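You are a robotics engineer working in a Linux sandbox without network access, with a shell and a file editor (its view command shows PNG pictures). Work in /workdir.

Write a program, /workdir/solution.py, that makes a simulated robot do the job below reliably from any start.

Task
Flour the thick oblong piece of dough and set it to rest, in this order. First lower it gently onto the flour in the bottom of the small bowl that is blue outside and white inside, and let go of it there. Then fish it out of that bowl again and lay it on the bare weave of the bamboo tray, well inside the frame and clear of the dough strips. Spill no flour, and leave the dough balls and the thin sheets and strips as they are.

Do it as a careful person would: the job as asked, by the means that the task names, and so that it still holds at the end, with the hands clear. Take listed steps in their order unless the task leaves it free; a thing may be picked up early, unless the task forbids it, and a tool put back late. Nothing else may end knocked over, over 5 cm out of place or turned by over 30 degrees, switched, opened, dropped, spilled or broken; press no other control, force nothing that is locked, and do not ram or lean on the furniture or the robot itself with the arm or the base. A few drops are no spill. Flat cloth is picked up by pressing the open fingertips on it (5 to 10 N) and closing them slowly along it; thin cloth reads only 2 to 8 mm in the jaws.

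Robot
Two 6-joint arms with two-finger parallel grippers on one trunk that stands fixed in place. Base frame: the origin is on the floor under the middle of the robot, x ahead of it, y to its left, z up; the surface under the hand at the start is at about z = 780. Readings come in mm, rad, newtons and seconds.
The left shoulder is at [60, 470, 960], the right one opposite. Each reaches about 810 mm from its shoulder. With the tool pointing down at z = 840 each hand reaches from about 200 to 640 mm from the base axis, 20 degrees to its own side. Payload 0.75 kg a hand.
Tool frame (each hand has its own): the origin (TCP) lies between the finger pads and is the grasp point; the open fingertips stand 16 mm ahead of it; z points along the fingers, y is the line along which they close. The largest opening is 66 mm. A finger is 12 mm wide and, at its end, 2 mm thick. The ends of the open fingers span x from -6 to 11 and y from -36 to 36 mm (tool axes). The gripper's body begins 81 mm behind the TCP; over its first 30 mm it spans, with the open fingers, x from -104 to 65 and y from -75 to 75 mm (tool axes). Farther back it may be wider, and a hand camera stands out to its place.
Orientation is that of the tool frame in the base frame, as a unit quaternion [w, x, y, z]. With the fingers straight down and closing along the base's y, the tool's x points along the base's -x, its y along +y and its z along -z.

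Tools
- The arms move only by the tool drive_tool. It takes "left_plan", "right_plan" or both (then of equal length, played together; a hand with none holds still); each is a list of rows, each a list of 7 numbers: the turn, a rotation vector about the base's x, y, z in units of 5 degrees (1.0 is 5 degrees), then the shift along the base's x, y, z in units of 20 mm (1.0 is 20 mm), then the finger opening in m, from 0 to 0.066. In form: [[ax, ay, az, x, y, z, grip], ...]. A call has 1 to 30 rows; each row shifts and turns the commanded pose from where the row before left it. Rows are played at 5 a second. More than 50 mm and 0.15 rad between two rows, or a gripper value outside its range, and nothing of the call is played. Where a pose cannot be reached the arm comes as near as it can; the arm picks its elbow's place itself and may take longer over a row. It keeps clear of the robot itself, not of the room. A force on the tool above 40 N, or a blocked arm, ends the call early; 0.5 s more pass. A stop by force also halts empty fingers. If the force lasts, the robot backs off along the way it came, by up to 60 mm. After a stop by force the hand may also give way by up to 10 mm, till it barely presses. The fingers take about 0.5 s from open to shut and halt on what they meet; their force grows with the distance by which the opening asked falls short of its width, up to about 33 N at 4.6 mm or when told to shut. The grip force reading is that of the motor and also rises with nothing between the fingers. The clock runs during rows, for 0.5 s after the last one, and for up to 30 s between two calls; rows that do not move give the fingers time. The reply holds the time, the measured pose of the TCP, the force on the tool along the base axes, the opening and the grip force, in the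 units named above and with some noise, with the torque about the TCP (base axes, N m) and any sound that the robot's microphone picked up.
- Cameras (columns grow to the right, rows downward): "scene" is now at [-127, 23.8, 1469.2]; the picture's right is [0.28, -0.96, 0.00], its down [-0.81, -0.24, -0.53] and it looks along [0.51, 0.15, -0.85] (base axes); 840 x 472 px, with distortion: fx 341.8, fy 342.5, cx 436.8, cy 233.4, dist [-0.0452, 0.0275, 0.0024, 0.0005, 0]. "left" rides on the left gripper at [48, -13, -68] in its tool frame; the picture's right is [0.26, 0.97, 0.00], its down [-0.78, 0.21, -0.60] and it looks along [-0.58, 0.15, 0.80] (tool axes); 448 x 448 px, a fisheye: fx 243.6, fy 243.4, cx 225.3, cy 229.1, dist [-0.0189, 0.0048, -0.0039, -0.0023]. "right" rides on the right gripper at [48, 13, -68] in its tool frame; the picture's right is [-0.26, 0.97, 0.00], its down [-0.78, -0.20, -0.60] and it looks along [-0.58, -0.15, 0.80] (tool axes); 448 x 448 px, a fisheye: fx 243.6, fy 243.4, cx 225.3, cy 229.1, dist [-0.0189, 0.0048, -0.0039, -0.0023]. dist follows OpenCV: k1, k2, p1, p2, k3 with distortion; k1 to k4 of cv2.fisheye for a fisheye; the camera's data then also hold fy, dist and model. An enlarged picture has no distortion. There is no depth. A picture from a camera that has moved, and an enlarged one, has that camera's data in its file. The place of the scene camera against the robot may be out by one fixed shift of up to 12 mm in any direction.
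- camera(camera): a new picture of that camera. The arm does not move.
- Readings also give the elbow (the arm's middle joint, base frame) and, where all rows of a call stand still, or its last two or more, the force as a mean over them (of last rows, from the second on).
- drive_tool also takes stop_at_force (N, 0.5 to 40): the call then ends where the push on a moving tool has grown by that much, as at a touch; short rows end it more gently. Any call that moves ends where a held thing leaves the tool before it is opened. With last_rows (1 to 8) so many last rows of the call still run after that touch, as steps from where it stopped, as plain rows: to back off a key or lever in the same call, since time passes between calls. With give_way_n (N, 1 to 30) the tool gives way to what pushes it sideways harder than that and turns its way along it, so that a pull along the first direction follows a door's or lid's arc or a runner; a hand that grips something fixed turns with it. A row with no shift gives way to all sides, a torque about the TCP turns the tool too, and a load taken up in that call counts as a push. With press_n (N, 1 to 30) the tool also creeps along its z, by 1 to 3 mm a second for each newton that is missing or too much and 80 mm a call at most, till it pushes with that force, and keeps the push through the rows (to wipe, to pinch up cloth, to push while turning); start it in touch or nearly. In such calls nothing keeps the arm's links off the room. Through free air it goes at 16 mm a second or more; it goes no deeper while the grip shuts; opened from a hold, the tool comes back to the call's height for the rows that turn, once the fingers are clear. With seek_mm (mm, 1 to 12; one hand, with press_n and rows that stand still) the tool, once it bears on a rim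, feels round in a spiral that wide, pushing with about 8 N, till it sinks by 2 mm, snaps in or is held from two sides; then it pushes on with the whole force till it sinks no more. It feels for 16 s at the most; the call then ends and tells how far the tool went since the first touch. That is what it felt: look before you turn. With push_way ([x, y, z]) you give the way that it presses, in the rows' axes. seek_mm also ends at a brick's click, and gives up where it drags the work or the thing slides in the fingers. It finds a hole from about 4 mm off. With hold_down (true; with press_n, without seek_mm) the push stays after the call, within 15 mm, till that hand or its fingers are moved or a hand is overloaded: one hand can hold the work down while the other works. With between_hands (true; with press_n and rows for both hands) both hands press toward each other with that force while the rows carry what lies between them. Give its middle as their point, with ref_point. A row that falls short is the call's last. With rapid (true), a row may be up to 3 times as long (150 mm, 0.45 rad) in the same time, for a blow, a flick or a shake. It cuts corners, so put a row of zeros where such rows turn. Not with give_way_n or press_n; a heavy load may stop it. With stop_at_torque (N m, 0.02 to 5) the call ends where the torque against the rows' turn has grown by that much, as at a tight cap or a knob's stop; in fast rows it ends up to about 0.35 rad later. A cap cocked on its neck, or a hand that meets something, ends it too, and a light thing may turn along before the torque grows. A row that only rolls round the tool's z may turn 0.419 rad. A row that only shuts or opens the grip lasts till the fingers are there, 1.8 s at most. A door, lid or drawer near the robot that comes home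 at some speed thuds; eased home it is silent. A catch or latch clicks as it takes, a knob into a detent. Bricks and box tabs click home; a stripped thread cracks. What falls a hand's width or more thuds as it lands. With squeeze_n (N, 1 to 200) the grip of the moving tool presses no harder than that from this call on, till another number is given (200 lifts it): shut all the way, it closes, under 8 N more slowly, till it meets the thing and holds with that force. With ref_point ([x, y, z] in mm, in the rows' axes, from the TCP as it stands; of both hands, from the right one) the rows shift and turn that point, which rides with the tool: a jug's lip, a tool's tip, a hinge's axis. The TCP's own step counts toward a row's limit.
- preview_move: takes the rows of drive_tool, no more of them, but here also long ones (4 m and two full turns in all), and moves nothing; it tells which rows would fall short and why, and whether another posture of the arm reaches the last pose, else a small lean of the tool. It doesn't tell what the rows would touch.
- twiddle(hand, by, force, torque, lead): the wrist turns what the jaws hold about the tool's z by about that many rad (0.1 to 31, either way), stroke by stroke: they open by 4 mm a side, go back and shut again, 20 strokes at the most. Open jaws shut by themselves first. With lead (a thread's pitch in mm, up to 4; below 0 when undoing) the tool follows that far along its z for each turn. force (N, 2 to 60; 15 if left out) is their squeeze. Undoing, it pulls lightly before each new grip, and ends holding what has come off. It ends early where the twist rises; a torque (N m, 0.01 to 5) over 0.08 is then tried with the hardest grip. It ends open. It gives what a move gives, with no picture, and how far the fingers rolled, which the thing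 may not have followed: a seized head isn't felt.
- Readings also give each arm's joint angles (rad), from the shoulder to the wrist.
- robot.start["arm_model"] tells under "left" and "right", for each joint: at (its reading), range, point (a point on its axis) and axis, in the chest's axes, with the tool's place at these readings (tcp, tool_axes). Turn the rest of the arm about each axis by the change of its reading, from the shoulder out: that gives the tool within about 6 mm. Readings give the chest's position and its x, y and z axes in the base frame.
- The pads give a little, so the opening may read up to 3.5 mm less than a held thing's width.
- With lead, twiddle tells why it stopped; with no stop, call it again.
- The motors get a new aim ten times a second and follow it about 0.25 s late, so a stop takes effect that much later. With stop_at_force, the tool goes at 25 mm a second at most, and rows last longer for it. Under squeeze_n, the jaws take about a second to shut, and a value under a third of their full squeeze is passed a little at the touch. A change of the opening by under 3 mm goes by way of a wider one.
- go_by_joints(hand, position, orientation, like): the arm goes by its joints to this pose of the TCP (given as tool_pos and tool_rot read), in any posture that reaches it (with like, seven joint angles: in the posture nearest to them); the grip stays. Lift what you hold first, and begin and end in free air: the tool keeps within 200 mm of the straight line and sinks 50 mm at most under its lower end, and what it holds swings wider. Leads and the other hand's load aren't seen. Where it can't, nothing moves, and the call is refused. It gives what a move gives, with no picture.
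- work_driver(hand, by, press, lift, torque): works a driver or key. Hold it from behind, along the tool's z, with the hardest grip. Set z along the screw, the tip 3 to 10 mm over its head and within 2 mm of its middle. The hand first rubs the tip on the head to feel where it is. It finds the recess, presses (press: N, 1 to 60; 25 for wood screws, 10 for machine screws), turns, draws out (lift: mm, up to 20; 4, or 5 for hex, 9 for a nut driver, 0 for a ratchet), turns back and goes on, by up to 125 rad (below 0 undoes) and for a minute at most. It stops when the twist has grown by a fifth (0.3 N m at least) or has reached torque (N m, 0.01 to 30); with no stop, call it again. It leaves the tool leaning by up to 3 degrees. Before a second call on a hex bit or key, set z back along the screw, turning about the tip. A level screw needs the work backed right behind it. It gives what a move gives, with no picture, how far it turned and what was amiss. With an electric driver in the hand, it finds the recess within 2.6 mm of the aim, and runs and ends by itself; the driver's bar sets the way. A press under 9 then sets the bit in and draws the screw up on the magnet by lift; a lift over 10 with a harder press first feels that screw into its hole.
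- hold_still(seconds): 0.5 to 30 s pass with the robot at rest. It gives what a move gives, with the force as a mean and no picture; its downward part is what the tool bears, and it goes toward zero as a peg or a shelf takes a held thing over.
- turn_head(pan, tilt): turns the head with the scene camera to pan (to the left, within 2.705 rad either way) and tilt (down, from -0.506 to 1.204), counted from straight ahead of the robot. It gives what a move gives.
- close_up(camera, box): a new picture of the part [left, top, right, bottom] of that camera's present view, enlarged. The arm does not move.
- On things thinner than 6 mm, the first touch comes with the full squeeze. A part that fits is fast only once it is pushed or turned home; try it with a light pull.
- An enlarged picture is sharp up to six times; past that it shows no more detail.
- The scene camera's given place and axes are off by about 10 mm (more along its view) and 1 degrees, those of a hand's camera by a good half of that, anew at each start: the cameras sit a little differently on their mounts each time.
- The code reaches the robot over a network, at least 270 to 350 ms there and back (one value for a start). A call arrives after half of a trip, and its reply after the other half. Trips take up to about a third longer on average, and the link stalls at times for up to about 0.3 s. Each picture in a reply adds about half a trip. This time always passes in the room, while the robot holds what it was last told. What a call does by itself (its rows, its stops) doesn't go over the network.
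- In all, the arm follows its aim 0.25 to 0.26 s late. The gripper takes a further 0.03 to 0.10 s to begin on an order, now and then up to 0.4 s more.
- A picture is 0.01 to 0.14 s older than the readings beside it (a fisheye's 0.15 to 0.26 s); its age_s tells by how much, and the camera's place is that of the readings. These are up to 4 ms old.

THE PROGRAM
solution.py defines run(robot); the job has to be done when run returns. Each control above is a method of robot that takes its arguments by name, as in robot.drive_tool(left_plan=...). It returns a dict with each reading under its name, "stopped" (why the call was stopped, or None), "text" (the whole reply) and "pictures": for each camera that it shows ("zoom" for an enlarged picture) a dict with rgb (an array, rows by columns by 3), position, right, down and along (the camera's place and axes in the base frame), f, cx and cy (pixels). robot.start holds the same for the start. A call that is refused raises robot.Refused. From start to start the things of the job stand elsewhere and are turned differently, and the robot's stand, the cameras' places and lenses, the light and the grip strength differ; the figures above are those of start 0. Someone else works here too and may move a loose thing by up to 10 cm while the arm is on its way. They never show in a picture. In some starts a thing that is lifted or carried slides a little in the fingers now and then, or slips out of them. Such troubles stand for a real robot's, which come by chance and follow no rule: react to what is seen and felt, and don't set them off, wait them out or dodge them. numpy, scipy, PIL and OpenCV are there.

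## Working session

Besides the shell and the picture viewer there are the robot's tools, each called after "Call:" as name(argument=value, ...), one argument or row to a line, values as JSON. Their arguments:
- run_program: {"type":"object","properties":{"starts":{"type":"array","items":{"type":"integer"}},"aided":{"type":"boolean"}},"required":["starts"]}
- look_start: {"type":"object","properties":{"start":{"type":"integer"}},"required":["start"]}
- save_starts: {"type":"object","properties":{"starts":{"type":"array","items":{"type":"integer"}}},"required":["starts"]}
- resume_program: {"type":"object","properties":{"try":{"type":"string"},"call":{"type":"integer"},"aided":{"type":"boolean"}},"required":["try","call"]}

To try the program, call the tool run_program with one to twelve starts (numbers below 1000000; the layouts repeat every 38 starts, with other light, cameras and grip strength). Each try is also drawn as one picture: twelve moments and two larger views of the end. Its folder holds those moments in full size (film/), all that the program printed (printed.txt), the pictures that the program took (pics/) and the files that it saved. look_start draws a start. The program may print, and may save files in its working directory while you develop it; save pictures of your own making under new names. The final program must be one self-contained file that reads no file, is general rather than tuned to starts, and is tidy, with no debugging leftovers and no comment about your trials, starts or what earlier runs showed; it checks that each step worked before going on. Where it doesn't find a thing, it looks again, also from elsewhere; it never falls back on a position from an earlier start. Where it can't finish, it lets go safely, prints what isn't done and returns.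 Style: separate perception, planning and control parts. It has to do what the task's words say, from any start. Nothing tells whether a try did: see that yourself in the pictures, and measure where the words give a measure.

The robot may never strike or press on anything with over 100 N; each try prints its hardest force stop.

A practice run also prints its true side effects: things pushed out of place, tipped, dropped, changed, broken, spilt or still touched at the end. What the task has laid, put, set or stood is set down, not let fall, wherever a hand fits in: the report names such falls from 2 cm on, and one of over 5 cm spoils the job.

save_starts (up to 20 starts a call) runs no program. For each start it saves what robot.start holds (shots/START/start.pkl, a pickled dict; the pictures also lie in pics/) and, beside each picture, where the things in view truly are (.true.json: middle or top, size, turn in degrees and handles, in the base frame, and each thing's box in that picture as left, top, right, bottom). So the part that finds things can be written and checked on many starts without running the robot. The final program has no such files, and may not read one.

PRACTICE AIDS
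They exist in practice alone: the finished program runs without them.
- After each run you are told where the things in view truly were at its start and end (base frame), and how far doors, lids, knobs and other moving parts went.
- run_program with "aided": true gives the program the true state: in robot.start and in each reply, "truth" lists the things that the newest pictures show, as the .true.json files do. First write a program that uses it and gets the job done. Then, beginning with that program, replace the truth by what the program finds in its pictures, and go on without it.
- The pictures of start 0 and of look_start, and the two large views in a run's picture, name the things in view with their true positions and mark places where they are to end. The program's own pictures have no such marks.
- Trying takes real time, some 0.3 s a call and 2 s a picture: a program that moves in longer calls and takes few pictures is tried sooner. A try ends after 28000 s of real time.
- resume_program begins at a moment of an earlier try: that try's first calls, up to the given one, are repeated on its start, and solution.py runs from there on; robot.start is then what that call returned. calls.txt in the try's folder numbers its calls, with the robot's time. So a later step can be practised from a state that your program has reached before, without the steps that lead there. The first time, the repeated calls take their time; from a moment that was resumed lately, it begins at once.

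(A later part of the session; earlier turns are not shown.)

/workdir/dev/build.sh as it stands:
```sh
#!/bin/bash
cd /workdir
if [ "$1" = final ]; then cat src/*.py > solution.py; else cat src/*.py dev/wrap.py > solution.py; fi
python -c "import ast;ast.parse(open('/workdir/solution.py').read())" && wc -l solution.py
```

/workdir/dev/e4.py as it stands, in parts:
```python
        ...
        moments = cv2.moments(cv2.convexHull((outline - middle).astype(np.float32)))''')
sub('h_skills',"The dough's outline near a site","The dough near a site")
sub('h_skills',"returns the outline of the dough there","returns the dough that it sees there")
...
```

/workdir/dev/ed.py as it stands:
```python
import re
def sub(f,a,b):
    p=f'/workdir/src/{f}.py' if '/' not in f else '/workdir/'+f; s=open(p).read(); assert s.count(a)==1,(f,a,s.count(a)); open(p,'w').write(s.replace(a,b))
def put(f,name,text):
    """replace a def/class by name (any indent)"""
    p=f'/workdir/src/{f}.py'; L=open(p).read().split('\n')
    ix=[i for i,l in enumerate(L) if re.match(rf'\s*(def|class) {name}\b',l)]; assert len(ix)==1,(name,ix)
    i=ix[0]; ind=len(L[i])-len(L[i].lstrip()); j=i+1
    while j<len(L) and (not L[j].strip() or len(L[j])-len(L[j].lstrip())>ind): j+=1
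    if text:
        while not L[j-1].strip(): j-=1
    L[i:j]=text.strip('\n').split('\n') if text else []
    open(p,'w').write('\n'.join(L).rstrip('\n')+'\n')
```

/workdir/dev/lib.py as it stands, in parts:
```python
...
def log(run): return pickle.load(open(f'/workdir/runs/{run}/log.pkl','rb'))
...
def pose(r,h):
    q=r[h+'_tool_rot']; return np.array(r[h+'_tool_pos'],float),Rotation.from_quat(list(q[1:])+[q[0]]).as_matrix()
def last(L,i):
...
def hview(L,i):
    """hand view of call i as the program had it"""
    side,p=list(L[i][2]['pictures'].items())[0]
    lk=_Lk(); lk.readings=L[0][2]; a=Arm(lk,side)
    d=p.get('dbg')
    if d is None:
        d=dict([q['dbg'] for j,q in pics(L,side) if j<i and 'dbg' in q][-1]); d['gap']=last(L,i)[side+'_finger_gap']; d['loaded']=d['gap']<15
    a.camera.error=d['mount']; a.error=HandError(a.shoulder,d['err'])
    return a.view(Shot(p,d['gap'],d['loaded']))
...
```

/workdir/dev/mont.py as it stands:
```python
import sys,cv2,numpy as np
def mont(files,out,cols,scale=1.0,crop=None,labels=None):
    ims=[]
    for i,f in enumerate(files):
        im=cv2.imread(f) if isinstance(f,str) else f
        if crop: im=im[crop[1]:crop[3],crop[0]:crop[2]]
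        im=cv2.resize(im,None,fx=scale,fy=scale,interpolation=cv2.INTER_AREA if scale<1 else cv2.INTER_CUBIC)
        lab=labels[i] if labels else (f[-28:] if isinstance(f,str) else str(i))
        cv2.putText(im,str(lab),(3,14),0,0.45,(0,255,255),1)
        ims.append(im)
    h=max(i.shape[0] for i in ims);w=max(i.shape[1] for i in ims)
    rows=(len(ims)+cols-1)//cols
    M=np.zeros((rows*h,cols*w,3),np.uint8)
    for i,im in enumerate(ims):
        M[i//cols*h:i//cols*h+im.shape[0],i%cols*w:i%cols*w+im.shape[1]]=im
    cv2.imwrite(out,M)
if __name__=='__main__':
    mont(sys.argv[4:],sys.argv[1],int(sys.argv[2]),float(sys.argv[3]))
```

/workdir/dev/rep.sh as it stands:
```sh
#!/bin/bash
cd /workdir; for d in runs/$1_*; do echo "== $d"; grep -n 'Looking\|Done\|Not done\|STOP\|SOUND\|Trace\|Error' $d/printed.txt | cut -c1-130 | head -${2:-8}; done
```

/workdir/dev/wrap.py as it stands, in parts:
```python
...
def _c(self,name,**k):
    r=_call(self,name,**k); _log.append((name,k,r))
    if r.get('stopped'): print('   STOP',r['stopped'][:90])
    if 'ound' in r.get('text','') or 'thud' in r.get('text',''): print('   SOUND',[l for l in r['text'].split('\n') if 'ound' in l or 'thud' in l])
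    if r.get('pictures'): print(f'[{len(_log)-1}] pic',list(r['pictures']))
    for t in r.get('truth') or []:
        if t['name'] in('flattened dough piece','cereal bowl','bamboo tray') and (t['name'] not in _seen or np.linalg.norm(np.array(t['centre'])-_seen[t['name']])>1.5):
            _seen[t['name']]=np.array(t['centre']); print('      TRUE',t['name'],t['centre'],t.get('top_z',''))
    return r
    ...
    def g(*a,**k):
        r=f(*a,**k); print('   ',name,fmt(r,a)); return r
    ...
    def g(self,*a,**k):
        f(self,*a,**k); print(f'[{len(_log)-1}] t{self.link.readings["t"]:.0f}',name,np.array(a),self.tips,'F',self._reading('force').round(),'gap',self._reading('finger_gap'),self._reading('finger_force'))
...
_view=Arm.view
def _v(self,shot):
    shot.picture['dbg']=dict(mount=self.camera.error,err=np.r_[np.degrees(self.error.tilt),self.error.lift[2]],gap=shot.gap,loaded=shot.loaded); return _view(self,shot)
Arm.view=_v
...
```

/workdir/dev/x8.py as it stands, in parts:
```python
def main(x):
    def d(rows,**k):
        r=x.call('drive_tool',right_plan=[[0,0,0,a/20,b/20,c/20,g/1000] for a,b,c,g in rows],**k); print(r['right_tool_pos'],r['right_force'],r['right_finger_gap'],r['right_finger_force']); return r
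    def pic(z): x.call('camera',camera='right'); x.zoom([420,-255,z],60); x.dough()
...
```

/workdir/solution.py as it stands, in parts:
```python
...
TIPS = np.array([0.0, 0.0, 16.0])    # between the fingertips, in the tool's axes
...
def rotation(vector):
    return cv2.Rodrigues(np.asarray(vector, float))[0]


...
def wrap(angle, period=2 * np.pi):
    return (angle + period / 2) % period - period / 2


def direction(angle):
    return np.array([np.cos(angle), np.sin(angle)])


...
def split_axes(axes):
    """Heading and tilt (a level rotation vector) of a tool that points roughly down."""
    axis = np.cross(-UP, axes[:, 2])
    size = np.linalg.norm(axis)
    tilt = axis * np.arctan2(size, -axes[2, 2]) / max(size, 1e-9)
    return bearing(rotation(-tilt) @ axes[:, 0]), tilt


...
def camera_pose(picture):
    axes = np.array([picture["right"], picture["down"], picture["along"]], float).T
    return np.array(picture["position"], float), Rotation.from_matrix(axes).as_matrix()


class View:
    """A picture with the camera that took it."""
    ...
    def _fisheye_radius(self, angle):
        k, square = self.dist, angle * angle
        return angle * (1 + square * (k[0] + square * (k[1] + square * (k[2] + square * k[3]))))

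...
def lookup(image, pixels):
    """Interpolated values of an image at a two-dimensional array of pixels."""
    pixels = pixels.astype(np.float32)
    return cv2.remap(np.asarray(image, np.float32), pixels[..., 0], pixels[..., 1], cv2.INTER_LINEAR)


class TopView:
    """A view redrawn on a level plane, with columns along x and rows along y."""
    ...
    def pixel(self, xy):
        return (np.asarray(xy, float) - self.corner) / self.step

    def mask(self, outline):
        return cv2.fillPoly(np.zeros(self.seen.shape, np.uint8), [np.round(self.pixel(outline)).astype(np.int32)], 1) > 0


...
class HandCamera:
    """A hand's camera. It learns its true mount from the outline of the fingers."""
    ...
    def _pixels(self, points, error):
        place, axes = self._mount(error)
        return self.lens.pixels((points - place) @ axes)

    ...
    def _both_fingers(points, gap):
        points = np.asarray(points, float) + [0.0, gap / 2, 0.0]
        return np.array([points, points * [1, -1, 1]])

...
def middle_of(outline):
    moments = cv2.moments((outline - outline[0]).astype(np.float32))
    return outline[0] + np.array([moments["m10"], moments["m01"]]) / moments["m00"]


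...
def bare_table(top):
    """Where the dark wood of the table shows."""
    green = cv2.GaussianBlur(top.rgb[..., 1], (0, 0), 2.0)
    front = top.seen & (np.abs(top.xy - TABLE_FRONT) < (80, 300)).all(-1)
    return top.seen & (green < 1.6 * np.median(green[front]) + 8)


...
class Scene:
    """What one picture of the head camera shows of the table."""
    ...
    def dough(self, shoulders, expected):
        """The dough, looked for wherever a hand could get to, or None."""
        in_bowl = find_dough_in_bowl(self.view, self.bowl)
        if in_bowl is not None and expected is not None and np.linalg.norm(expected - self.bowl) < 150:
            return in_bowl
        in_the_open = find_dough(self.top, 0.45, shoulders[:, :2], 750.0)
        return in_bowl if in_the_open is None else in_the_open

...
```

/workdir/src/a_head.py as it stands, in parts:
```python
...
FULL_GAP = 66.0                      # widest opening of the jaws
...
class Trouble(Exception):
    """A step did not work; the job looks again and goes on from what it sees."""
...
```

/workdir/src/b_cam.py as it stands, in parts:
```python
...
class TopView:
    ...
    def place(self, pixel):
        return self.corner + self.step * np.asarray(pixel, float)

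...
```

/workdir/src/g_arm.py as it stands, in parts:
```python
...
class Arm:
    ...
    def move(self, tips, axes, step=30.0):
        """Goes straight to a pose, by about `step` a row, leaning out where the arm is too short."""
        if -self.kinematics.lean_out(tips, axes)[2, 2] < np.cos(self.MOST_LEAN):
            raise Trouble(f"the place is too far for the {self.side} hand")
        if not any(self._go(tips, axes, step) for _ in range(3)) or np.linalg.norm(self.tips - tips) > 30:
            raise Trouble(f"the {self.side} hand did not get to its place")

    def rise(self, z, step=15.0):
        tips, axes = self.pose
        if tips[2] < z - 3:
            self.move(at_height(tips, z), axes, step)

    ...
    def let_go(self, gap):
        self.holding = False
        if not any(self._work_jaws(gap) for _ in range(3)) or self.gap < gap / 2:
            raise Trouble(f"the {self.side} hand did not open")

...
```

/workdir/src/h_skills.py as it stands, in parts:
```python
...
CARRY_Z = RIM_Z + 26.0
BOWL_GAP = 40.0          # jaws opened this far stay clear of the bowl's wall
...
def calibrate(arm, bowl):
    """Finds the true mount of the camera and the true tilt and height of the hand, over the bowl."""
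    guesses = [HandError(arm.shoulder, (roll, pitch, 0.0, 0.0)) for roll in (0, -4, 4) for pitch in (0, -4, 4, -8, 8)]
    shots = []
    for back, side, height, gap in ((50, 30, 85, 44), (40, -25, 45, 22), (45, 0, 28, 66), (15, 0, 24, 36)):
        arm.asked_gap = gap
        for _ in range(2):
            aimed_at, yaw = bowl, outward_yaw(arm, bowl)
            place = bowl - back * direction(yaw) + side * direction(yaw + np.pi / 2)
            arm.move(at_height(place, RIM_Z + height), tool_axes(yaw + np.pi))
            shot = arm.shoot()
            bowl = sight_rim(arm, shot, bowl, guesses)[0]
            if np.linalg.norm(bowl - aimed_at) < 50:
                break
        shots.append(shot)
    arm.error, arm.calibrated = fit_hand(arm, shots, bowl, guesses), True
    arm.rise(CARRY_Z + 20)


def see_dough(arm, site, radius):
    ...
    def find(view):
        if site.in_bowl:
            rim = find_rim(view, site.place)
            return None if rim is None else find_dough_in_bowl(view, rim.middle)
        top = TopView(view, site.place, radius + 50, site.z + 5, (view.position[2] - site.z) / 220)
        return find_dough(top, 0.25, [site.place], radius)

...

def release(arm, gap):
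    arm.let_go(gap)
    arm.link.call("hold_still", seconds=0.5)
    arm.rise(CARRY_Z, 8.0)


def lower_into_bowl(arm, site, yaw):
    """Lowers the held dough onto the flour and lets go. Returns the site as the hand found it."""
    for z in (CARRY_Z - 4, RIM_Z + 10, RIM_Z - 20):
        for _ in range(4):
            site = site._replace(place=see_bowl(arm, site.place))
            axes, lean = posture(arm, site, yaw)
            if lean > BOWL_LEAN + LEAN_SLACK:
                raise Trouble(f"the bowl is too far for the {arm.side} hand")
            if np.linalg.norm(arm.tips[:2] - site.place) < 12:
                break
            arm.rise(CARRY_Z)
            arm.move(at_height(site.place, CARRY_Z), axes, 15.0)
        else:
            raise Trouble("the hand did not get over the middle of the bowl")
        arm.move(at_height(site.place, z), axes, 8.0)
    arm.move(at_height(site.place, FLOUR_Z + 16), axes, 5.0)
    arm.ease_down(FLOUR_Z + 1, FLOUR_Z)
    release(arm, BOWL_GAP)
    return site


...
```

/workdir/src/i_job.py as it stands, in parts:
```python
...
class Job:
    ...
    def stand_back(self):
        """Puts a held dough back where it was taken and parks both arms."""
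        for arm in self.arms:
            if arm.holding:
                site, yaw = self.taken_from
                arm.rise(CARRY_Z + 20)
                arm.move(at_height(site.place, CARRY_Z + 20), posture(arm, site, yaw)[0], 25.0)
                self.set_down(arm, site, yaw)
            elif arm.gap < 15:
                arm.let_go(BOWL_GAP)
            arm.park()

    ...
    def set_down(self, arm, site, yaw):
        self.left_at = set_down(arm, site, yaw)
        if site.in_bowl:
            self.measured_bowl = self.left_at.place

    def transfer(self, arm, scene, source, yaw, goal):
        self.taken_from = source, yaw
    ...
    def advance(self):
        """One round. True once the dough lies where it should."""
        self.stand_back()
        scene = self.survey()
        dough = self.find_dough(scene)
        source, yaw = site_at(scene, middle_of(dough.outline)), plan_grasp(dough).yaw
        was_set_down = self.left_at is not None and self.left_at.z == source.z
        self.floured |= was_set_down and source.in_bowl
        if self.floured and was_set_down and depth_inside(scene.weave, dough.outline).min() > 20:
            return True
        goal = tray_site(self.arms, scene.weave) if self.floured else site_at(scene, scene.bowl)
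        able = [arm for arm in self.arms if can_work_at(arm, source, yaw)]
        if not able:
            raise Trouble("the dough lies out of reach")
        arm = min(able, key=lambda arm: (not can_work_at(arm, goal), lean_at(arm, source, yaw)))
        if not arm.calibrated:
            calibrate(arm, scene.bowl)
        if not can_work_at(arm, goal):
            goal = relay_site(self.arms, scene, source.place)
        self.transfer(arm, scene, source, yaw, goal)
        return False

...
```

```bash
cd /workdir/dev; python - <<'E'
from ed import *
sub('dev/wrap.py','def _v(self,shot):','def _v(self,shot,*a):')
sub('dev/wrap.py','return _view(self,shot)','return _view(self,shot,*a)')
E
./build.sh; cat > mock.py <<'E'
"""Crude offline stand-in: ideal arms, flat scene. usage: mock.py event[,event] [bowlx bowly]"""
import sys,os,io,contextlib,lib
from lib import *
L=log('019_start1'); S=L[0][2]; ZO=L[5][2]['pictures']['zoom']; SC=L[4][2]['pictures']['scene']
TEX=TopView(View(ZO),(600,130),(520,800),789,2.); sc=Scene(View(ZO))
T=TEX.rgb.copy(); wood=np.median(T[bare_table(TEX)],0); T[~TEX.seen]=wood
for c,r in((sc.bowl+(25,5),125),(middle_of(sc.dough(np.array([[60,-470,0]]),None).outline),60)): T[np.linalg.norm(TEX.xy-c,axis=-1)<r]=wood
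TRAY=ndimage.distance_transform_edt(~TEX.mask(cv2.convexHull(np.float32(sc.weave))[:,0]))*2<70
def rays(p):
    v=View(p); h,w=v.rgb.shape[:2]; g=np.stack(np.meshgrid(np.arange(w),np.arange(h)),-1); n=(g-v.centre)/v.focal
    if not v.fisheye: return np.dstack([n,np.ones((h,w))])
    r=np.linalg.norm(n,axis=-1)+1e-9; A=np.linspace(0,1.4,200); a=np.interp(r,v._fisheye_radius(A),A)
    return np.dstack([n*(np.sin(a)/r)[...,None],np.cos(a)])
class M:
    class Refused(Exception): pass
    def __init__(s,ev,bowl):
        s.ev=set(ev); s.bowl=np.array(bowl,float); s.d=np.array([427.,-215,780]); s.yaw=np.pi/2; s.pinched=False; s.held=None; s.tray=np.zeros(2); s.n=0; s.picks=0
        s.P={h:pose(S,h) for h in('left','right')}; s.g={h:66. for h in s.P}; s.start=S
        s.C={h:HandCamera(S['pictures'][h],*s.P[h]) for h in s.P}; s.R={h:rays(S['pictures'][h]) for h in s.P}; s.R['zoom']=rays(ZO)
    def tips(s,h): return s.P[h][0]+s.P[h][1]@TIPS
    def floor(s,p):
        if np.linalg.norm(p[:2]-s.bowl)<70: return 788.5
        return 789. if lookup(TRAY,TEX.pixel(p[:2]-s.tray)[None,None])[0,0]>.5 else 780.
    def fire(s,e,c):
        if e in s.ev and c: s.ev.remove(e); print('  EVENT',e,file=sys.stderr); return True
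    def reply(s,stop=None):
        r={k:v for k,v in S.items() if k not in('pictures','truth')}; s.n+=1; r.update(t=s.n,stopped=stop,text='')
        for h,(p,R) in s.P.items():
            r[h+'_tool_pos']=p.tolist(); r[h+'_tool_rot']=np.roll(Rotation.from_matrix(R).as_quat(),1).tolist(); r[h+'_finger_gap']=max(s.g[h],4. if s.held==h else 0); r[h+'_finger_force']=4.*(s.held==h)
        return r
    def drop(s):
        s.held=None; f=s.floor(s.d); print(f'  released at {s.d.round()} fall {s.d[2]-f:.0f} bowl off {np.linalg.norm(s.d[:2]-s.bowl):.0f}',file=sys.stderr); s.d[2]=f
        if f==788.5: s.d[:2]=s.bowl+np.clip(s.d[:2]-s.bowl,-8,8)
    def drive_tool(s,left_plan=None,right_plan=None,**k):
        h='left' if left_plan else 'right'; rows=left_plan or right_plan; assert 1<=len(rows)<=30; json.dumps(rows)
        for r in rows:
            r=np.array(r); assert np.linalg.norm(r[3:6])*20<=50 and np.radians(np.linalg.norm(r[:3])*5)<=.15 and 0<=r[6]<=.066,r
            p,R=s.P[h]; t0=s.tips(h); h0=split_axes(R)[0]; s.P[h]=(p+r[3:6]*20,rotation(np.radians(r[:3]*5))@R); t=s.tips(h)
            s.P[h][0][2]+=max(0,s.floor(t)-t[2]); t=s.tips(h); g0,s.g[h]=s.g[h],r[6]*1000
            if t[2]<848 and 50<np.linalg.norm(t[:2]-s.bowl)<95: print('  HIT BOWL',t,file=sys.stderr)
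            if s.held==h:
                s.d=s.d+t-t0; s.yaw+=split_axes(s.P[h][1])[0]-h0
                if s.g[h]>12: s.drop()
                elif s.fire('slip1',t[2]>860 and t[1]>-120) or s.fire('slipbowl',t[2]>860 and np.linalg.norm(t[:2]-s.bowl)<20) or s.fire('slip2',t[1]>280) or s.fire('sliptray',t[0]>610 and t[1]>200) or s.fire('sliplow',t[2]>805) or ('slipalways' in s.ev and t[2]>805):
                    s.drop(); return s.reply('stopped: the held thing left the tool')
            elif s.g[h]<12<=g0 and np.linalg.norm(t-s.d)<18 and not s.held: s.held=h; s.pinched=True; s.picks+=1; print('  picked',h,(t-s.d).round(1),file=sys.stderr)
            if s.fire('dough',np.linalg.norm(t-s.d)<150) or s.fire('doughlate',np.linalg.norm(t-s.d)<45): s.d+=(-80,55,0); s.yaw+=.4
            if s.fire('bowl',np.linalg.norm(t[:2]-s.bowl)<150) or s.fire('bowl2',s.held and np.linalg.norm(t[:2]-s.bowl)<150) or s.fire('bowl3',s.picks and h=='left' and np.linalg.norm(t[:2]-s.bowl)<150): s.bowl+=(-10,-99)
            if s.fire('bowlfar',s.held and np.linalg.norm(t[:2]-s.bowl)<150): s.bowl+=(35,93)
            if s.fire('tray',s.held and t[1]>250): s.tray+=(-50,80)
            if s.fire('force',s.held and t[2]>860 and t[1]>-150): return s.reply('stopped: the arm is blocked')
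        return s.reply()
    def hold_still(s,seconds): assert seconds>=.5; return s.reply()
    def turn_head(s,pan,tilt): return s.reply()
    def render(s,p,pos,ax,R):
        D=R@ax.T; D[...,2]=np.minimum(D[...,2],-1e-3); at=lambda z:pos[:2]+D[...,:2]*((z-pos[2])/D[...,2:])
        q=at(789.); im=lookup(T,TEX.pixel(q)); im[lookup(TRAY,TEX.pixel(q))>.5]=wood; m=lookup(TRAY,TEX.pixel(q-s.tray))>.5; im[m]=lookup(T,TEX.pixel(q-s.tray))[m]
        for z,r in((800,48),(818,61),(832,68),(840,72)): im[np.linalg.norm(at(z)-s.bowl,axis=-1)<r]=(20,50,110)
        rim=np.linalg.norm(at(848.)-s.bowl,axis=-1)<74; im[rim]=(225,222,212)
        q=at(s.d[2]+7)-s.d[:2]; a=np.abs(q@direction(s.yaw)); b=np.abs(q@direction(s.yaw+np.pi/2))
        im[((a<46)&(b<np.clip(a,8,26))) if s.pinched else (a<38)&(b<30.5)]=(225,215,140)
        return dict(p,rgb=im,position=pos.tolist(),right=ax[:,0].tolist(),down=ax[:,1].tolist(),along=ax[:,2].tolist())
    def done(s,p): p['rgb']=np.clip(cv2.GaussianBlur(p['rgb'],(0,0),.7)+np.random.normal(0,1,p['rgb'].shape),0,255).astype(np.uint8); return p
    def camera(s,camera):
        if camera=='scene': return dict(pictures=dict(scene=SC))
        c=s.C[camera]; p=s.render(S['pictures'][camera],*c.pose(s.tips(camera),s.P[camera][1]),s.R[camera])
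        for f in c._both_fingers(c.OUTLINE,s.reply()[camera+'_finger_gap']): cv2.fillPoly(p['rgb'],[np.round(c._pixels(np.concatenate([np.linspace(f[i],f[(i+1)%4],9) for i in range(4)]),np.zeros(6))).astype(np.int32)],(30,30,30))
        return dict(pictures={camera:s.done(p)})
    def close_up(s,camera,box): return dict(pictures=dict(zoom=s.done(s.render(ZO,*camera_pose(ZO),s.R['zoom']))))
os.chdir('/tmp'); G={}; exec(open('/workdir/solution.py').read(),G)
for ev in sys.argv[1].split():
    print('##',ev,file=sys.stderr); m=M(ev.split(','),sys.argv[2:4] or (300,90)); out=io.StringIO()
    with contextlib.redirect_stdout(out): G['run'](m)
    o=out.getvalue(); open('/tmp/mock.txt','w').write(o)
    if 'Traceback' in o: print(o[o.index('Traceback'):].strip()[-900:],file=sys.stderr)
    print(*[l for l in o.split('\n') if l.startswith(('Look','Done','Not'))][-6:],m.n,'calls',sep=' | ',file=sys.stderr)
E
time python mock.py "none slip1,slip2 dough,bowl"
```

```text
1279 solution.py## none
  picked right [-0.   0.8  3. ]
  released at [302.  93. 787.] fall -1 bowl off 3
  picked left [-1.3 -0.8  4.5]
  released at [629. 387. 786.] fall -3 bowl off 443
  picked left [0.3 0.1 2. ]
  released at [628. 388. 790.] fall 1 bowl off 443
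  picked left [0.3 0.1 2. ]
  released at [627. 389. 788.] fall -1 bowl off 443
Looking again, since the left hand did not get to its place. | Looking again, since the left hand did not get to its place. | Looking again, since the left hand did not get to its place. | Looking again, since the left hand did not get to its place. | Done: the floured dough rests on the tray's bare weave. | 139 | calls
## slip1,slip2
  picked right [-0.1  0.6  2. ]
  EVENT slip1
  released at [305.  89. 882.] fall 93 bowl off 5
  picked left [-1.2  1.5  4.5]
  released at [305.  83. 785.] fall -3 bowl off 8
  picked left [-0.4  5.9  4.5]
  EVENT slip2
  released at [354. 282. 862.] fall 82 bowl off 199
  picked left [ 0.7 -0.1  2. ]
  released at [621. 379. 788.] fall -1 bowl off 432
  picked left [0.2 0.3 2. ]
  released at [621. 383. 790.] fall 1 bowl off 434
Looking again, since the right hand has lost the dough. | Looking again, since the left hand has lost the dough. | Looking again, since the left hand did not get to its place. | Looking again, since the left hand did not get to its place. | Done: the floured dough rests on the tray's bare weave. | 152 | calls
## dough,bowl
  EVENT bowl
  EVENT dough
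  picked right [-0.1 -0.1  2.7]
  released at [290. -10. 789.] fall 0 bowl off 1
  picked left [-1.3  1.9  4.8]
  released at [623. 376. 787.] fall -2 bowl off 509
  picked left [0.2 0.1 3. ]
  released at [622. 380. 787.] fall -2 bowl off 511
  picked left [0.1 0.1 3. ]
  released at [621. 383. 787.] fall -2 bowl off 513
  picked left [0.2 0.1 3. ]
  released at [620. 387. 787.] fall -2 bowl off 516
Looking again, since the left hand did not get to its place. | Looking again, since the left hand did not get to its place. | Looking again, since the left hand did not get to its place. | Looking again, since the left hand did not get to its place. | Looking again, since the left hand did not get to its place. | Done: the floured dough rests on the tray's bare weave. | 179 | calls

real	0m53.698s
user	0m57.295s
sys	0m1.197s
```

```bash
grep -B6 -m1 'did not get' /tmp/mock.txt | cut -c1-170
```

```text
[394] t81 l [621.6 377.9 807.7] err [-3.3 -1.  -5.3] rot [ 0.6  0.3 -0.4] hd 170 lean 1 F [1. 1. 0.] gap 4.0 4.0
[395] t82 sink [11.7] [621.6 377.9 796. ] F [1. 1. 0.] gap 4.0 4.0
[396] t83 sink [2.] [621.6 377.9 794. ] F [1. 1. 0.] gap 4.0 4.0
[397] t84 sink [2.] [621.6 377.9 792. ] F [1. 1. 0.] gap 4.0 4.0
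[398] t85 let_go [66.] [621.6 377.9 792. ] F [1. 1. 0.] gap 66.0 0.0
[400] t87 l [629.1 376.6 903.2] err [ 7.5 -1.3 29.2] rot [-0.5 -2.8 -0.4] hd 169 lean 2 F [1. 1. 0.] gap 66.0 0.0
Looking again, since the left hand did not get to its place.
```

```bash
cd /workdir/dev; python - <<'E'
from ed import *
sub('g_arm','self.tips - tips) > 30','self.tips - tips) > 45')
put('h_skills','release','')
s=open('/workdir/src/h_skills.py').read().replace('release(arm, ','arm.let_go('); open('/workdir/src/h_skills.py','w').write(s)
sub('i_job','release(arm, BOWL_GAP)','arm.let_go(BOWL_GAP)')
sub('i_job','''            self.measured_bowl = self.left_at.place
''','''            self.measured_bowl = self.left_at.place
        arm.rise(CARRY_Z, 8.0)
''')
sub('dev/mock.py',"G)\nfor ev","G); G['Arm'].PLAY*=.1\nfor ev")
E
./build.sh; (python mock.py "none bowl2,tray sliptray,slipbowl force,doughlate" > /tmp/a.txt 2>&1 & python mock.py "bowl3,sliplow bowlfar slip1 slipalways" >/tmp/b.txt 2>&1; wait); cat /tmp/a.txt; head -34 /tmp/b.txt; tail -1 /tmp/b.txt
```

```text
1274 solution.py
## none
  picked right [0.2 0.1 2.9]
  released at [300.  89. 788.] fall -0 bowl off 1
  picked left [-0.5  1.2  4.6]
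  released at [625. 386. 785.] fall -4 bowl off 439
Done: the floured dough rests on the tray's bare weave. | 80 | calls
## bowl2,tray
  picked right [0.2 0.2 2.9]
  EVENT bowl2
  released at [ 424. -215.  779.] fall -1 bowl off 246
  picked right [0.2 0.2 2.9]
  released at [290. -10. 788.] fall -0 bowl off 1
  picked left [-0.9  1.3  4.8]
  EVENT tray
  released at [291. -10. 786.] fall -3 bowl off 2
  picked left [-0.9  1.4  4.8]
  released at [671. 466. 788.] fall -2 bowl off 609
Looking again, since the right hand does not see the bowl. | Looking again, since the tray has been moved. | Done: the floured dough rests on the tray's bare weave. | 145 | calls
## sliptray,slipbowl
  picked right [0.2 0.2 2.9]
  EVENT slipbowl
  released at [300.  90. 871.] fall 82 bowl off 0
  picked left [-0.5  0.7  4.7]
  released at [300.  89. 785.] fall -3 bowl off 1
  picked left [-0.3  1.   4.7]
  EVENT sliptray
  released at [625. 379. 868.] fall 79 bowl off 435
  picked left [0.7 0.  3. ]
  released at [623. 388. 789.] fall 0 bowl off 440
Looking again, since the right hand has lost the dough. | Looking again, since the left hand has lost the dough. | Done: the floured dough rests on the tray's bare weave. | 122 | calls
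## force,doughlate
  EVENT doughlate
  picked right [0.  0.1 2.9]
  EVENT force
  released at [ 345. -160.  781.] fall 1 bowl off 254
  picked right [0.1 0.1 2.9]
  released at [300.  90. 788.] fall -0 bowl off 0
  picked left [-0.   0.7  4.6]
  released at [624. 378. 787.] fall -2 bowl off 434
Looking again, since the right hand does not see the dough. | Looking again, since the right arm stopped: the arm is blocked. | Done: the floured dough rests on the tray's bare weave. | 123 | calls
## bowl3,sliplow
  picked right [0.1 0.7 3. ]
  EVENT sliplow
  released at [ 428. -214.  808.] fall 28 bowl off 330
  picked right [-0.1  0.7  3. ]
  released at [300.  89. 787.] fall -1 bowl off 1
  EVENT bowl3
  HIT BOWL [300.5  85.3 823.6]
  HIT BOWL [300.5  84.9 816.9]
  HIT BOWL [300.5  84.5 810.2]
  HIT BOWL [300.5  84.3 806.5]
  HIT BOWL [300.6  84.2 802.7]
  HIT BOWL [300.6  84.  799. ]
  HIT BOWL [300.7  83.8 795.2]
  HIT BOWL [300.7  83.8 792.2]
  HIT BOWL [300.7  83.8 789.2]
  HIT BOWL [300.7  83.8 786.2]
  HIT BOWL [300.7  83.8 783.2]
  HIT BOWL [300.7  83.8 781.2]
  HIT BOWL [300.7  83.8 780. ]
  HIT BOWL [300.7  83.8 780. ]
  HIT BOWL [300.7  83.8 780. ]
  HIT BOWL [300.7  83.8 783. ]
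  HIT BOWL [300.7  83.8 783. ]
  HIT BOWL [300.7  83.8 783. ]
  HIT BOWL [300.7  83.8 783. ]
  HIT BOWL [300.7  83.8 783. ]
  HIT BOWL [300.7  83.8 783. ]
  HIT BOWL [300.7  83.8 783. ]
  HIT BOWL [300.7  83.8 783. ]
  HIT BOWL [300.7  83.8 783. ]
  HIT BOWL [300.7  83.8 783. ]
  HIT BOWL [300.7  83.8 783. ]
  HIT BOWL [300.7  83.8 783. ]
Looking again, since the right hand has lost the dough. | Looking again, since the right hand has lost the dough. | Looking again, since the right hand has lost the dough. | Looking again, since the right hand has lost the dough. | Looking again, since the right hand has lost the dough. | Not done: the dough is neither floured nor seen to rest well inside the tray. | 320 | calls
```

```bash
cd /workdir/dev; python - <<'E'
from ed import *
sub('dev/mock.py',"<150): s.bowl+=(-10,-99)","<150):\n                if not s.held and np.linalg.norm(s.d[:2]-s.bowl)<30: s.d[:2]+=(-10,-99)\n                s.bowl+=(-10,-99)")
sub('h_skills','''    arm.rise(CARRY_Z + 20)
''','''    arm.rise(CARRY_Z + 20)
    return bowl
''')
sub('h_skills','height of the hand, over the bowl."""','height of the hand. Returns the bowl\'s place."""')
sub('i_job','''        if not arm.calibrated:
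            calibrate(arm, scene.bowl)
''','''        if not arm.calibrated and np.linalg.norm(calibrate(arm, scene.bowl) - scene.bowl) > 50:
            raise Trouble("the bowl is not where it was seen")
''')
sub('h_skills','''    if site.in_bowl:
        arm.asked_gap = float(np.clip(grasp.width + 14, BOWL_GAP, FULL_GAP))
''','''    arm.asked_gap = float(np.clip(grasp.width + 16, BOWL_GAP, FULL_GAP))
    if site.in_bowl:
''')
E
./build.sh; python mock.py "bowl3,bowl" 2>&1 | tail; sed -n '/## bowlfar/,/## slipal/p' /tmp/b.txt
```

```text
1275 solution.py
## bowl3,bowl
  EVENT bowl
  picked right [0.3 0.2 2.8]
  released at [290. -10. 788.] fall -0 bowl off 1
  EVENT bowl3
  picked left [-0.6  1.9  4.9]
  released at [625. 377. 786.] fall -3 bowl off 595
Looking again, since the bowl is not where it was seen. | Looking again, since the left hand does not see the bowl. | Done: the floured dough rests on the tray's bare weave. | 87 | calls
## bowlfar
  picked right [0.2 0.2 2.9]
  EVENT bowlfar
  released at [ 425. -215.  781.] fall 1 bowl off 408
  picked right [0.2 0.1 2.9]
  released at [310. -41. 781.] fall 1 bowl off 225
  picked left [ 0.4 -0.9  3. ]
  released at [335. 184. 787.] fall -1 bowl off 1
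  picked left [-0.2 -0.2  4.6]
  released at [625. 388. 785.] fall -4 bowl off 355
Looking again, since the right hand does not see the bowl. | Done: the floured dough rests on the tray's bare weave. | 144 | calls
## slip1
  picked right [0.2 0.  2.8]
  EVENT slip1
  released at [ 349. -103.  871.] fall 91 bowl off 199
  picked right [0.3 0.3 2.8]
  released at [300.  89. 788.] fall -0 bowl off 1
  picked left [0.2 0.9 4.6]
  released at [624. 378. 786.] fall -3 bowl off 433
Looking again, since the right hand has lost the dough. | Done: the floured dough rests on the tray's bare weave. | 105 | calls
## slipalways
```

Call:
run_program(
  starts=[19,3,5,4,6,7],
  aided=true,
)

```text
start 19: the program ran to its end; ended at 203 s after 120 calls; force stops 0; side effects: none; picture: runs/021_start19/film.png
truly, at the start (base frame, mm): flattened dough piece middle [477.0, -265.0, 784.0]; cereal bowl middle [436.0, -109.0, 814.0], turned -1.0 degrees; bamboo tray middle [780.0, 373.0, 796.0], turned -90.0 degrees; purple spatula middle [572.0, -346.0, 784.0], turned -151.0 degrees; floury dough bowl middle [658.0, 8.0, 827.0], turned -90.0 degrees; dough lump middle [666.0, 24.0, 827.0]
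truly, at the end (base frame, mm): flattened dough piece middle [675.0, 454.0, 799.0]; cereal bowl middle [436.0, -109.0, 814.0], turned -1.0 degrees; bamboo tray middle [780.0, 372.0, 796.0], turned -90.0 degrees; pasta machine crank middle [553.0, -545.0, 871.0], turned to -0.0 degrees (shut 0.0, open 360.0); plain roller middle [616.0, -598.0, 880.0], turned to -0.0 degrees (shut 0.0, open 360.0); left wide noodle roller middle [613.0, -649.0, 887.0], turned to 0.0 degrees (shut 0.0, open 360.0); right wide noodle roller middle [612.0, -666.0, 887.0], turned to 0.0 degrees (shut 0.0, open 360.0); left fine noodle roller middle [611.0, -685.0, 887.0], turned to 0.0 degrees (shut 0.0, open 360.0); right fine noodle roller middle [610.0, -702.0, 887.0], turned to 0.0 degrees (shut 0.0, open 360.0)
truly, parts that move: pasta machine crank turns from 0 (shut) to 360 (open) degrees: -0 at the start, -0 to -0 on the way, -0 at the end; plain roller turns from 0 (shut) to 360 (open) degrees: -0 at the start, -0 to -0 on the way, -0 at the end; right wide noodle roller turns from 0 (shut) to 360 (open) degrees: 0 at the start, 0 to 0 on the way, 0 at the end; right fine noodle roller turns from 0 (shut) to 360 (open) degrees: 0 at the start, 0 to 0 on the way, 0 at the end; thickness dial turns from 0 (shut) to 270 (open) degrees: 45 at the start, 45 to 45 on the way, 45 at the end; kitchen scale tare button slides from 0 (shut) to 2 (open) mm: -0 at the start, -0 to -0 on the way, -0 at the end; left wide noodle roller turns from 0 (shut) to 360 (open) degrees: 0 at the start, 0 to 0 on the way, 0 at the end; left fine noodle roller turns from 0 (shut) to 360 (open) degrees: 0 at the start, 0 to 0 on the way, 0 at the end

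start 3: the program ran to its end; ended at 333 s after 202 calls; force stops 0; side effects: something was spilt; picture: runs/021_start3/film.png
truly, at the start (base frame, mm): flattened dough piece middle [427.0, -215.0, 784.0]; cereal bowl middle [303.0, 143.0, 814.0], turned -30.0 degrees; bamboo tray middle [680.0, 440.0, 796.0], turned -95.0 degrees; floury dough bowl middle [608.0, 58.0, 827.0], turned -90.0 degrees; dough lump middle [616.0, 74.0, 827.0]; purple spatula middle [522.0, -296.0, 784.0], turned -151.0 degrees
truly, at the end (base frame, mm): flattened dough piece middle [315.0, 147.0, 802.0]; cereal bowl middle [303.0, 143.0, 814.0], turned -30.0 degrees; bamboo tray middle [680.0, 440.0, 796.0], turned -95.0 degrees; pasta machine crank middle [503.0, -495.0, 871.0], turned to -0.0 degrees (shut 0.0, open 360.0); left wide noodle roller middle [563.0, -599.0, 887.0], turned to 0.0 degrees (shut 0.0, open 360.0); right wide noodle roller middle [562.0, -616.0, 887.0], turned to 0.0 degrees (shut 0.0, open 360.0); plain roller middle [566.0, -548.0, 880.0], turned to -0.0 degrees (shut 0.0, open 360.0); left fine noodle roller middle [561.0, -635.0, 887.0], turned to 0.0 degrees (shut 0.0, open 360.0); right fine noodle roller middle [560.0, -652.0, 887.0], turned to 0.0 degrees (shut 0.0, open 360.0); thickness dial middle [668.0, -536.0, 880.0], turned to 45.0 degrees (shut 0.0, open 270.0)
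truly, parts that move: pasta machine crank turns from 0 (shut) to 360 (open) degrees: -0 at the start, -0 to -0 on the way, -0 at the end; right wide noodle roller turns from 0 (shut) to 360 (open) degrees: 0 at the start, 0 to 0 on the way, 0 at the end; plain roller turns from 0 (shut) to 360 (open) degrees: -0 at the start, -0 to -0 on the way, -0 at the end; right fine noodle roller turns from 0 (shut) to 360 (open) degrees: 0 at the start, 0 to 0 on the way, 0 at the end; thickness dial turns from 0 (shut) to 270 (open) degrees: 45 at the start, 45 to 45 on the way, 45 at the end; left wide noodle roller turns from 0 (shut) to 360 (open) degrees: 0 at the start, 0 to 0 on the way, 0 at the end; left fine noodle roller turns from 0 (shut) to 360 (open) degrees: 0 at the start, 0 to 0 on the way, 0 at the end

start 5: the program ran to its end; ended at 164 s after 95 calls; force stops 0; side effects: none; picture: runs/021_start5/film.png
truly, at the start (base frame, mm): flattened dough piece middle [477.0, -215.0, 784.0]; cereal bowl middle [325.0, -41.0, 814.0], turned -148.0 degrees; bamboo tray middle [775.0, 445.0, 796.0], turned 93.0 degrees
truly, at the end (base frame, mm): flattened dough piece middle [658.0, 363.0, 800.0]; cereal bowl middle [325.0, -41.0, 814.0], turned -148.0 degrees; bamboo tray middle [775.0, 445.0, 796.0], turned 93.0 degrees; pasta machine crank middle [553.0, -495.0, 871.0], turned to -0.0 degrees (shut 0.0, open 360.0); left wide noodle roller middle [613.0, -599.0, 887.0], turned to 0.0 degrees (shut 0.0, open 360.0); right wide noodle roller middle [612.0, -616.0, 887.0], turned to 0.0 degrees (shut 0.0, open 360.0); plain roller middle [616.0, -548.0, 880.0], turned to -0.0 degrees (shut 0.0, open 360.0); left fine noodle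 roller middle [611.0, -635.0, 887.0], turned to 0.0 degrees (shut 0.0, open 360.0); right fine noodle roller middle [610.0, -652.0, 887.0], turned to 0.0 degrees (shut 0.0, open 360.0); rested dough strip middle [632.0, 540.0, 791.0], its own corners [[707.0, 530.0, 791.0], [705.0, 556.0, 790.0], [557.0, 549.0, 790.0], [559.0, 523.0, 790.0]], 100% lying open; rested dough strip middle [641.0, 578.0, 791.0], its own corners [[724.0, 565.0, 791.0], [723.0, 594.0, 791.0], [557.0, 591.0, 790.0], [558.0, 562.0, 791.0]], 100% lying open
truly, parts that move: pasta machine crank turns from 0 (shut) to 360 (open) degrees: -0 at the start, -0 to -0 on the way, -0 at the end; left wide noodle roller turns from 0 (shut) to 360 (open) degrees: 0 at the start, 0 to 0 on the way, 0 at the end; right wide noodle roller turns from 0 (shut) to 360 (open) degrees: 0 at the start, 0 to 0 on the way, 0 at the end; plain roller turns from 0 (shut) to 360 (open) degrees: -0 at the start, -0 to -0 on the way, -0 at the end; right fine noodle roller turns from 0 (shut) to 360 (open) degrees: 0 at the start, 0 to 0 on the way, 0 at the end; thickness dial turns from 0 (shut) to 270 (open) degrees: 45 at the start, 45 to 45 on the way, 45 at the end; left fine noodle roller turns from 0 (shut) to 360 (open) degrees: 0 at the start, 0 to 0 on the way, 0 at the end

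start 4: the program ran to its end; ended at 156 s after 92 calls; force stops 0; side effects: none; picture: runs/021_start4/film.png
truly, at the start (base frame, mm): flattened dough piece middle [427.0, -215.0, 784.0]; cereal bowl middle [373.0, 93.0, 814.0], turned 154.0 degrees; bamboo tray middle [730.0, 423.0, 796.0], turned -90.0 degrees; floury dough bowl middle [608.0, 58.0, 827.0], turned -90.0 degrees; dough lump middle [616.0, 74.0, 827.0]; purple spatula middle [522.0, -296.0, 784.0], turned -151.0 degrees
truly, at the end (base frame, mm): flattened dough piece middle [657.0, 468.0, 801.0]; cereal bowl middle [375.0, 93.0, 814.0], turned 154.0 degrees; bamboo tray middle [730.0, 423.0, 796.0], turned -90.0 degrees; pasta machine crank middle [503.0, -495.0, 871.0], turned to -0.0 degrees (shut 0.0, open 360.0); left wide noodle roller middle [563.0, -599.0, 887.0], turned to 0.0 degrees (shut 0.0, open 360.0); right wide noodle roller middle [562.0, -616.0, 887.0], turned to 0.0 degrees (shut 0.0, open 360.0); left fine noodle roller middle [561.0, -635.0, 887.0], turned to 0.0 degrees (shut 0.0, open 360.0); plain roller middle [566.0, -548.0, 880.0], turned to -0.0 degrees (shut 0.0, open 360.0); right fine noodle roller middle [560.0, -652.0, 887.0], turned to 0.0 degrees (shut 0.0, open 360.0); thickness dial middle [668.0, -536.0, 880.0], turned to 45.0 degrees (shut 0.0, open 270.0)
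truly, parts that move: pasta machine crank turns from 0 (shut) to 360 (open) degrees: -0 at the start, -0 to -0 on the way, -0 at the end; right wide noodle roller turns from 0 (shut) to 360 (open) degrees: 0 at the start, 0 to 0 on the way, 0 at the end; right fine noodle roller turns from 0 (shut) to 360 (open) degrees: 0 at the start, 0 to 0 on the way, 0 at the end; thickness dial turns from 0 (shut) to 270 (open) degrees: 45 at the start, 45 to 45 on the way, 45 at the end; left wide noodle roller turns from 0 (shut) to 360 (open) degrees: 0 at the start, 0 to 0 on the way, 0 at the end; left fine noodle roller turns from 0 (shut) to 360 (open) degrees: 0 at the start, 0 to 0 on the way, 0 at the end; plain roller turns from 0 (shut) to 360 (open) degrees: -0 at the start, -0 to -0 on the way, -0 at the end

start 6: the program ran to its end; ended at 307 s after 184 calls; force stops 0; side effects: none; picture: runs/021_start6/film.png
truly, at the start (base frame, mm): flattened dough piece middle [427.0, -215.0, 784.0]; cereal bowl middle [328.0, 155.0, 814.0], turned 115.0 degrees; bamboo tray middle [730.0, 422.0, 796.0], turned -90.0 degrees; floury dough bowl middle [608.0, 58.0, 827.0], turned -90.0 degrees; dough lump middle [616.0, 74.0, 827.0]; purple spatula middle [522.0, -296.0, 784.0], turned -151.0 degrees
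truly, at the end (base frame, mm): flattened dough piece middle [335.0, 155.0, 802.0]; cereal bowl middle [332.0, 158.0, 814.0], turned 115.0 degrees; bamboo tray middle [730.0, 422.0, 796.0], turned -90.0 degrees; pasta machine crank middle [503.0, -495.0, 871.0], turned to -0.0 degrees (shut 0.0, open 360.0); left wide noodle roller middle [563.0, -600.0, 887.0], turned to 0.0 degrees (shut 0.0, open 360.0); right wide noodle roller middle [562.0, -617.0, 887.0], turned to 0.0 degrees (shut 0.0, open 360.0); plain roller middle [566.0, -548.0, 880.0], turned to -0.0 degrees (shut 0.0, open 360.0); left fine noodle roller middle [561.0, -635.0, 887.0], turned to 0.0 degrees (shut 0.0, open 360.0); right fine noodle roller middle [560.0, -652.0, 887.0], turned to 0.0 degrees (shut 0.0, open 360.0); thickness dial middle [668.0, -536.0, 880.0], turned to 45.0 degrees (shut 0.0, open 270.0)
truly, parts that move: pasta machine crank turns from 0 (shut) to 360 (open) degrees: -0 at the start, -0 to -0 on the way, -0 at the end; right wide noodle roller turns from 0 (shut) to 360 (open) degrees: 0 at the start, 0 to 0 on the way, 0 at the end; plain roller turns from 0 (shut) to 360 (open) degrees: -0 at the start, -0 to -0 on the way, -0 at the end; right fine noodle roller turns from 0 (shut) to 360 (open) degrees: 0 at the start, 0 to 0 on the way, 0 at the end; thickness dial turns from 0 (shut) to 270 (open) degrees: 45 at the start, 45 to 45 on the way, 45 at the end; left wide noodle roller turns from 0 (shut) to 360 (open) degrees: 0 at the start, 0 to 0 on the way, 0 at the end; left fine noodle roller turns from 0 (shut) to 360 (open) degrees: 0 at the start, 0 to 0 on the way, 0 at the end

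start 7: the program ran to its end; ended at 166 s after 96 calls; force stops 0; side effects: something was spilt; picture: runs/021_start7/film.png
truly, at the start (base frame, mm): flattened dough piece middle [427.0, -165.0, 784.0]; cereal bowl middle [304.0, 57.0, 814.0], turned -105.0 degrees; bamboo tray middle [730.0, 473.0, 796.0], turned -90.0 degrees; floury dough bowl middle [608.0, 108.0, 827.0], turned -90.0 degrees; dough lump middle [616.0, 124.0, 827.0]; purple spatula middle [522.0, -246.0, 784.0], turned -151.0 degrees
truly, at the end (base frame, mm): flattened dough piece middle [642.0, 533.0, 800.0]; cereal bowl middle [304.0, 57.0, 814.0], turned -104.0 degrees; bamboo tray middle [730.0, 472.0, 796.0], turned -90.0 degrees; pasta machine crank middle [503.0, -445.0, 871.0], turned to -0.0 degrees (shut 0.0, open 360.0); right wide noodle roller middle [562.0, -566.0, 887.0], turned to 0.0 degrees (shut 0.0, open 360.0); left fine noodle roller middle [561.0, -585.0, 887.0], turned to 0.0 degrees (shut 0.0, open 360.0); left wide noodle roller middle [563.0, -549.0, 887.0], turned to 0.0 degrees (shut 0.0, open 360.0); right fine noodle roller middle [560.0, -602.0, 887.0], turned to 0.0 degrees (shut 0.0, open 360.0); plain roller middle [566.0, -498.0, 880.0], turned to -0.0 degrees (shut 0.0, open 360.0); thickness dial middle [668.0, -486.0, 880.0], turned to 45.0 degrees (shut 0.0, open 270.0)
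truly, parts that move: pasta machine crank turns from 0 (shut) to 360 (open) degrees: -0 at the start, -0 to -0 on the way, -0 at the end; right wide noodle roller turns from 0 (shut) to 360 (open) degrees: 0 at the start, 0 to 0 on the way, 0 at the end; right fine noodle roller turns from 0 (shut) to 360 (open) degrees: 0 at the start, 0 to 0 on the way, 0 at the end; plain roller turns from 0 (shut) to 360 (open) degrees: -0 at the start, -0 to -0 on the way, -0 at the end; thickness dial turns from 0 (shut) to 270 (open) degrees: 45 at the start, 45 to 45 on the way, 45 at the end; left wide noodle roller turns from 0 (shut) to 360 (open) degrees: 0 at the start, 0 to 0 on the way, 0 at the end; left fine noodle roller turns from 0 (shut) to 360 (open) degrees: 0 at the start, 0 to 0 on the way, 0 at the end
```

```bash
cd /workdir; dev/rep.sh 021
```

```text
== runs/021_start19
164:   STOP stopped in row 4 (left hand): the held thing left the tool; the commanded pose is now the 
186:Done: the floured dough rests on the tray's bare weave.
== runs/021_start3
43:Looking again, since the right hand does not see the dough.
64:Looking again, since the right hand does not see the dough.
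148:   STOP stopped in row 6 (left hand): the held thing left the tool; the commanded pose is now the 
199:Looking again, since the left hand does not see the dough.
211:Looking again, since the left hand does not see the dough.
223:Looking again, since the left hand does not see the dough.
235:Looking again, since the left hand does not see the dough.
247:Looking again, since the left hand does not see the dough.
== runs/021_start4
42:   STOP stopped in row 12 (right hand): the held thing left the tool; the commanded pose is now th
115:   STOP stopped in row 2 (left hand): the held thing left the tool; the commanded pose is now the 
146:Done: the floured dough rests on the tray's bare weave.
== runs/021_start5
52:   STOP stopped in row 12 (right hand): the held thing left the tool; the commanded pose is now th
116:   STOP stopped in row 5 (left hand): the held thing left the tool; the commanded pose is now the 
143:Done: the floured dough rests on the tray's bare weave.
== runs/021_start6
104:   STOP stopped in row 5 (left hand): the held thing left the tool; the commanded pose is now the 
151:Looking again, since the left hand does not see the dough.
163:Looking again, since the left hand does not see the dough.
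175:Looking again, since the left hand does not see the dough.
187:Looking again, since the left hand does not see the dough.
199:Looking again, since the left hand does not see the dough.
210:Looking again, since the left hand does not see the dough.
222:Looking again, since the left hand does not see the dough.
== runs/021_start7
45:   STOP stopped in row 7 (right hand): the held thing left the tool; the commanded pose is now the
47:   STOP stopped in row 5 (right hand): the held thing left the tool; the commanded pose is now the
50:   STOP stopped in row 5 (right hand): the held thing left the tool; the commanded pose is now the
118:   STOP stopped in row 2 (left hand): the held thing left the tool; the commanded pose is now the 
150:Done: the floured dough rests on the tray's bare weave.
```

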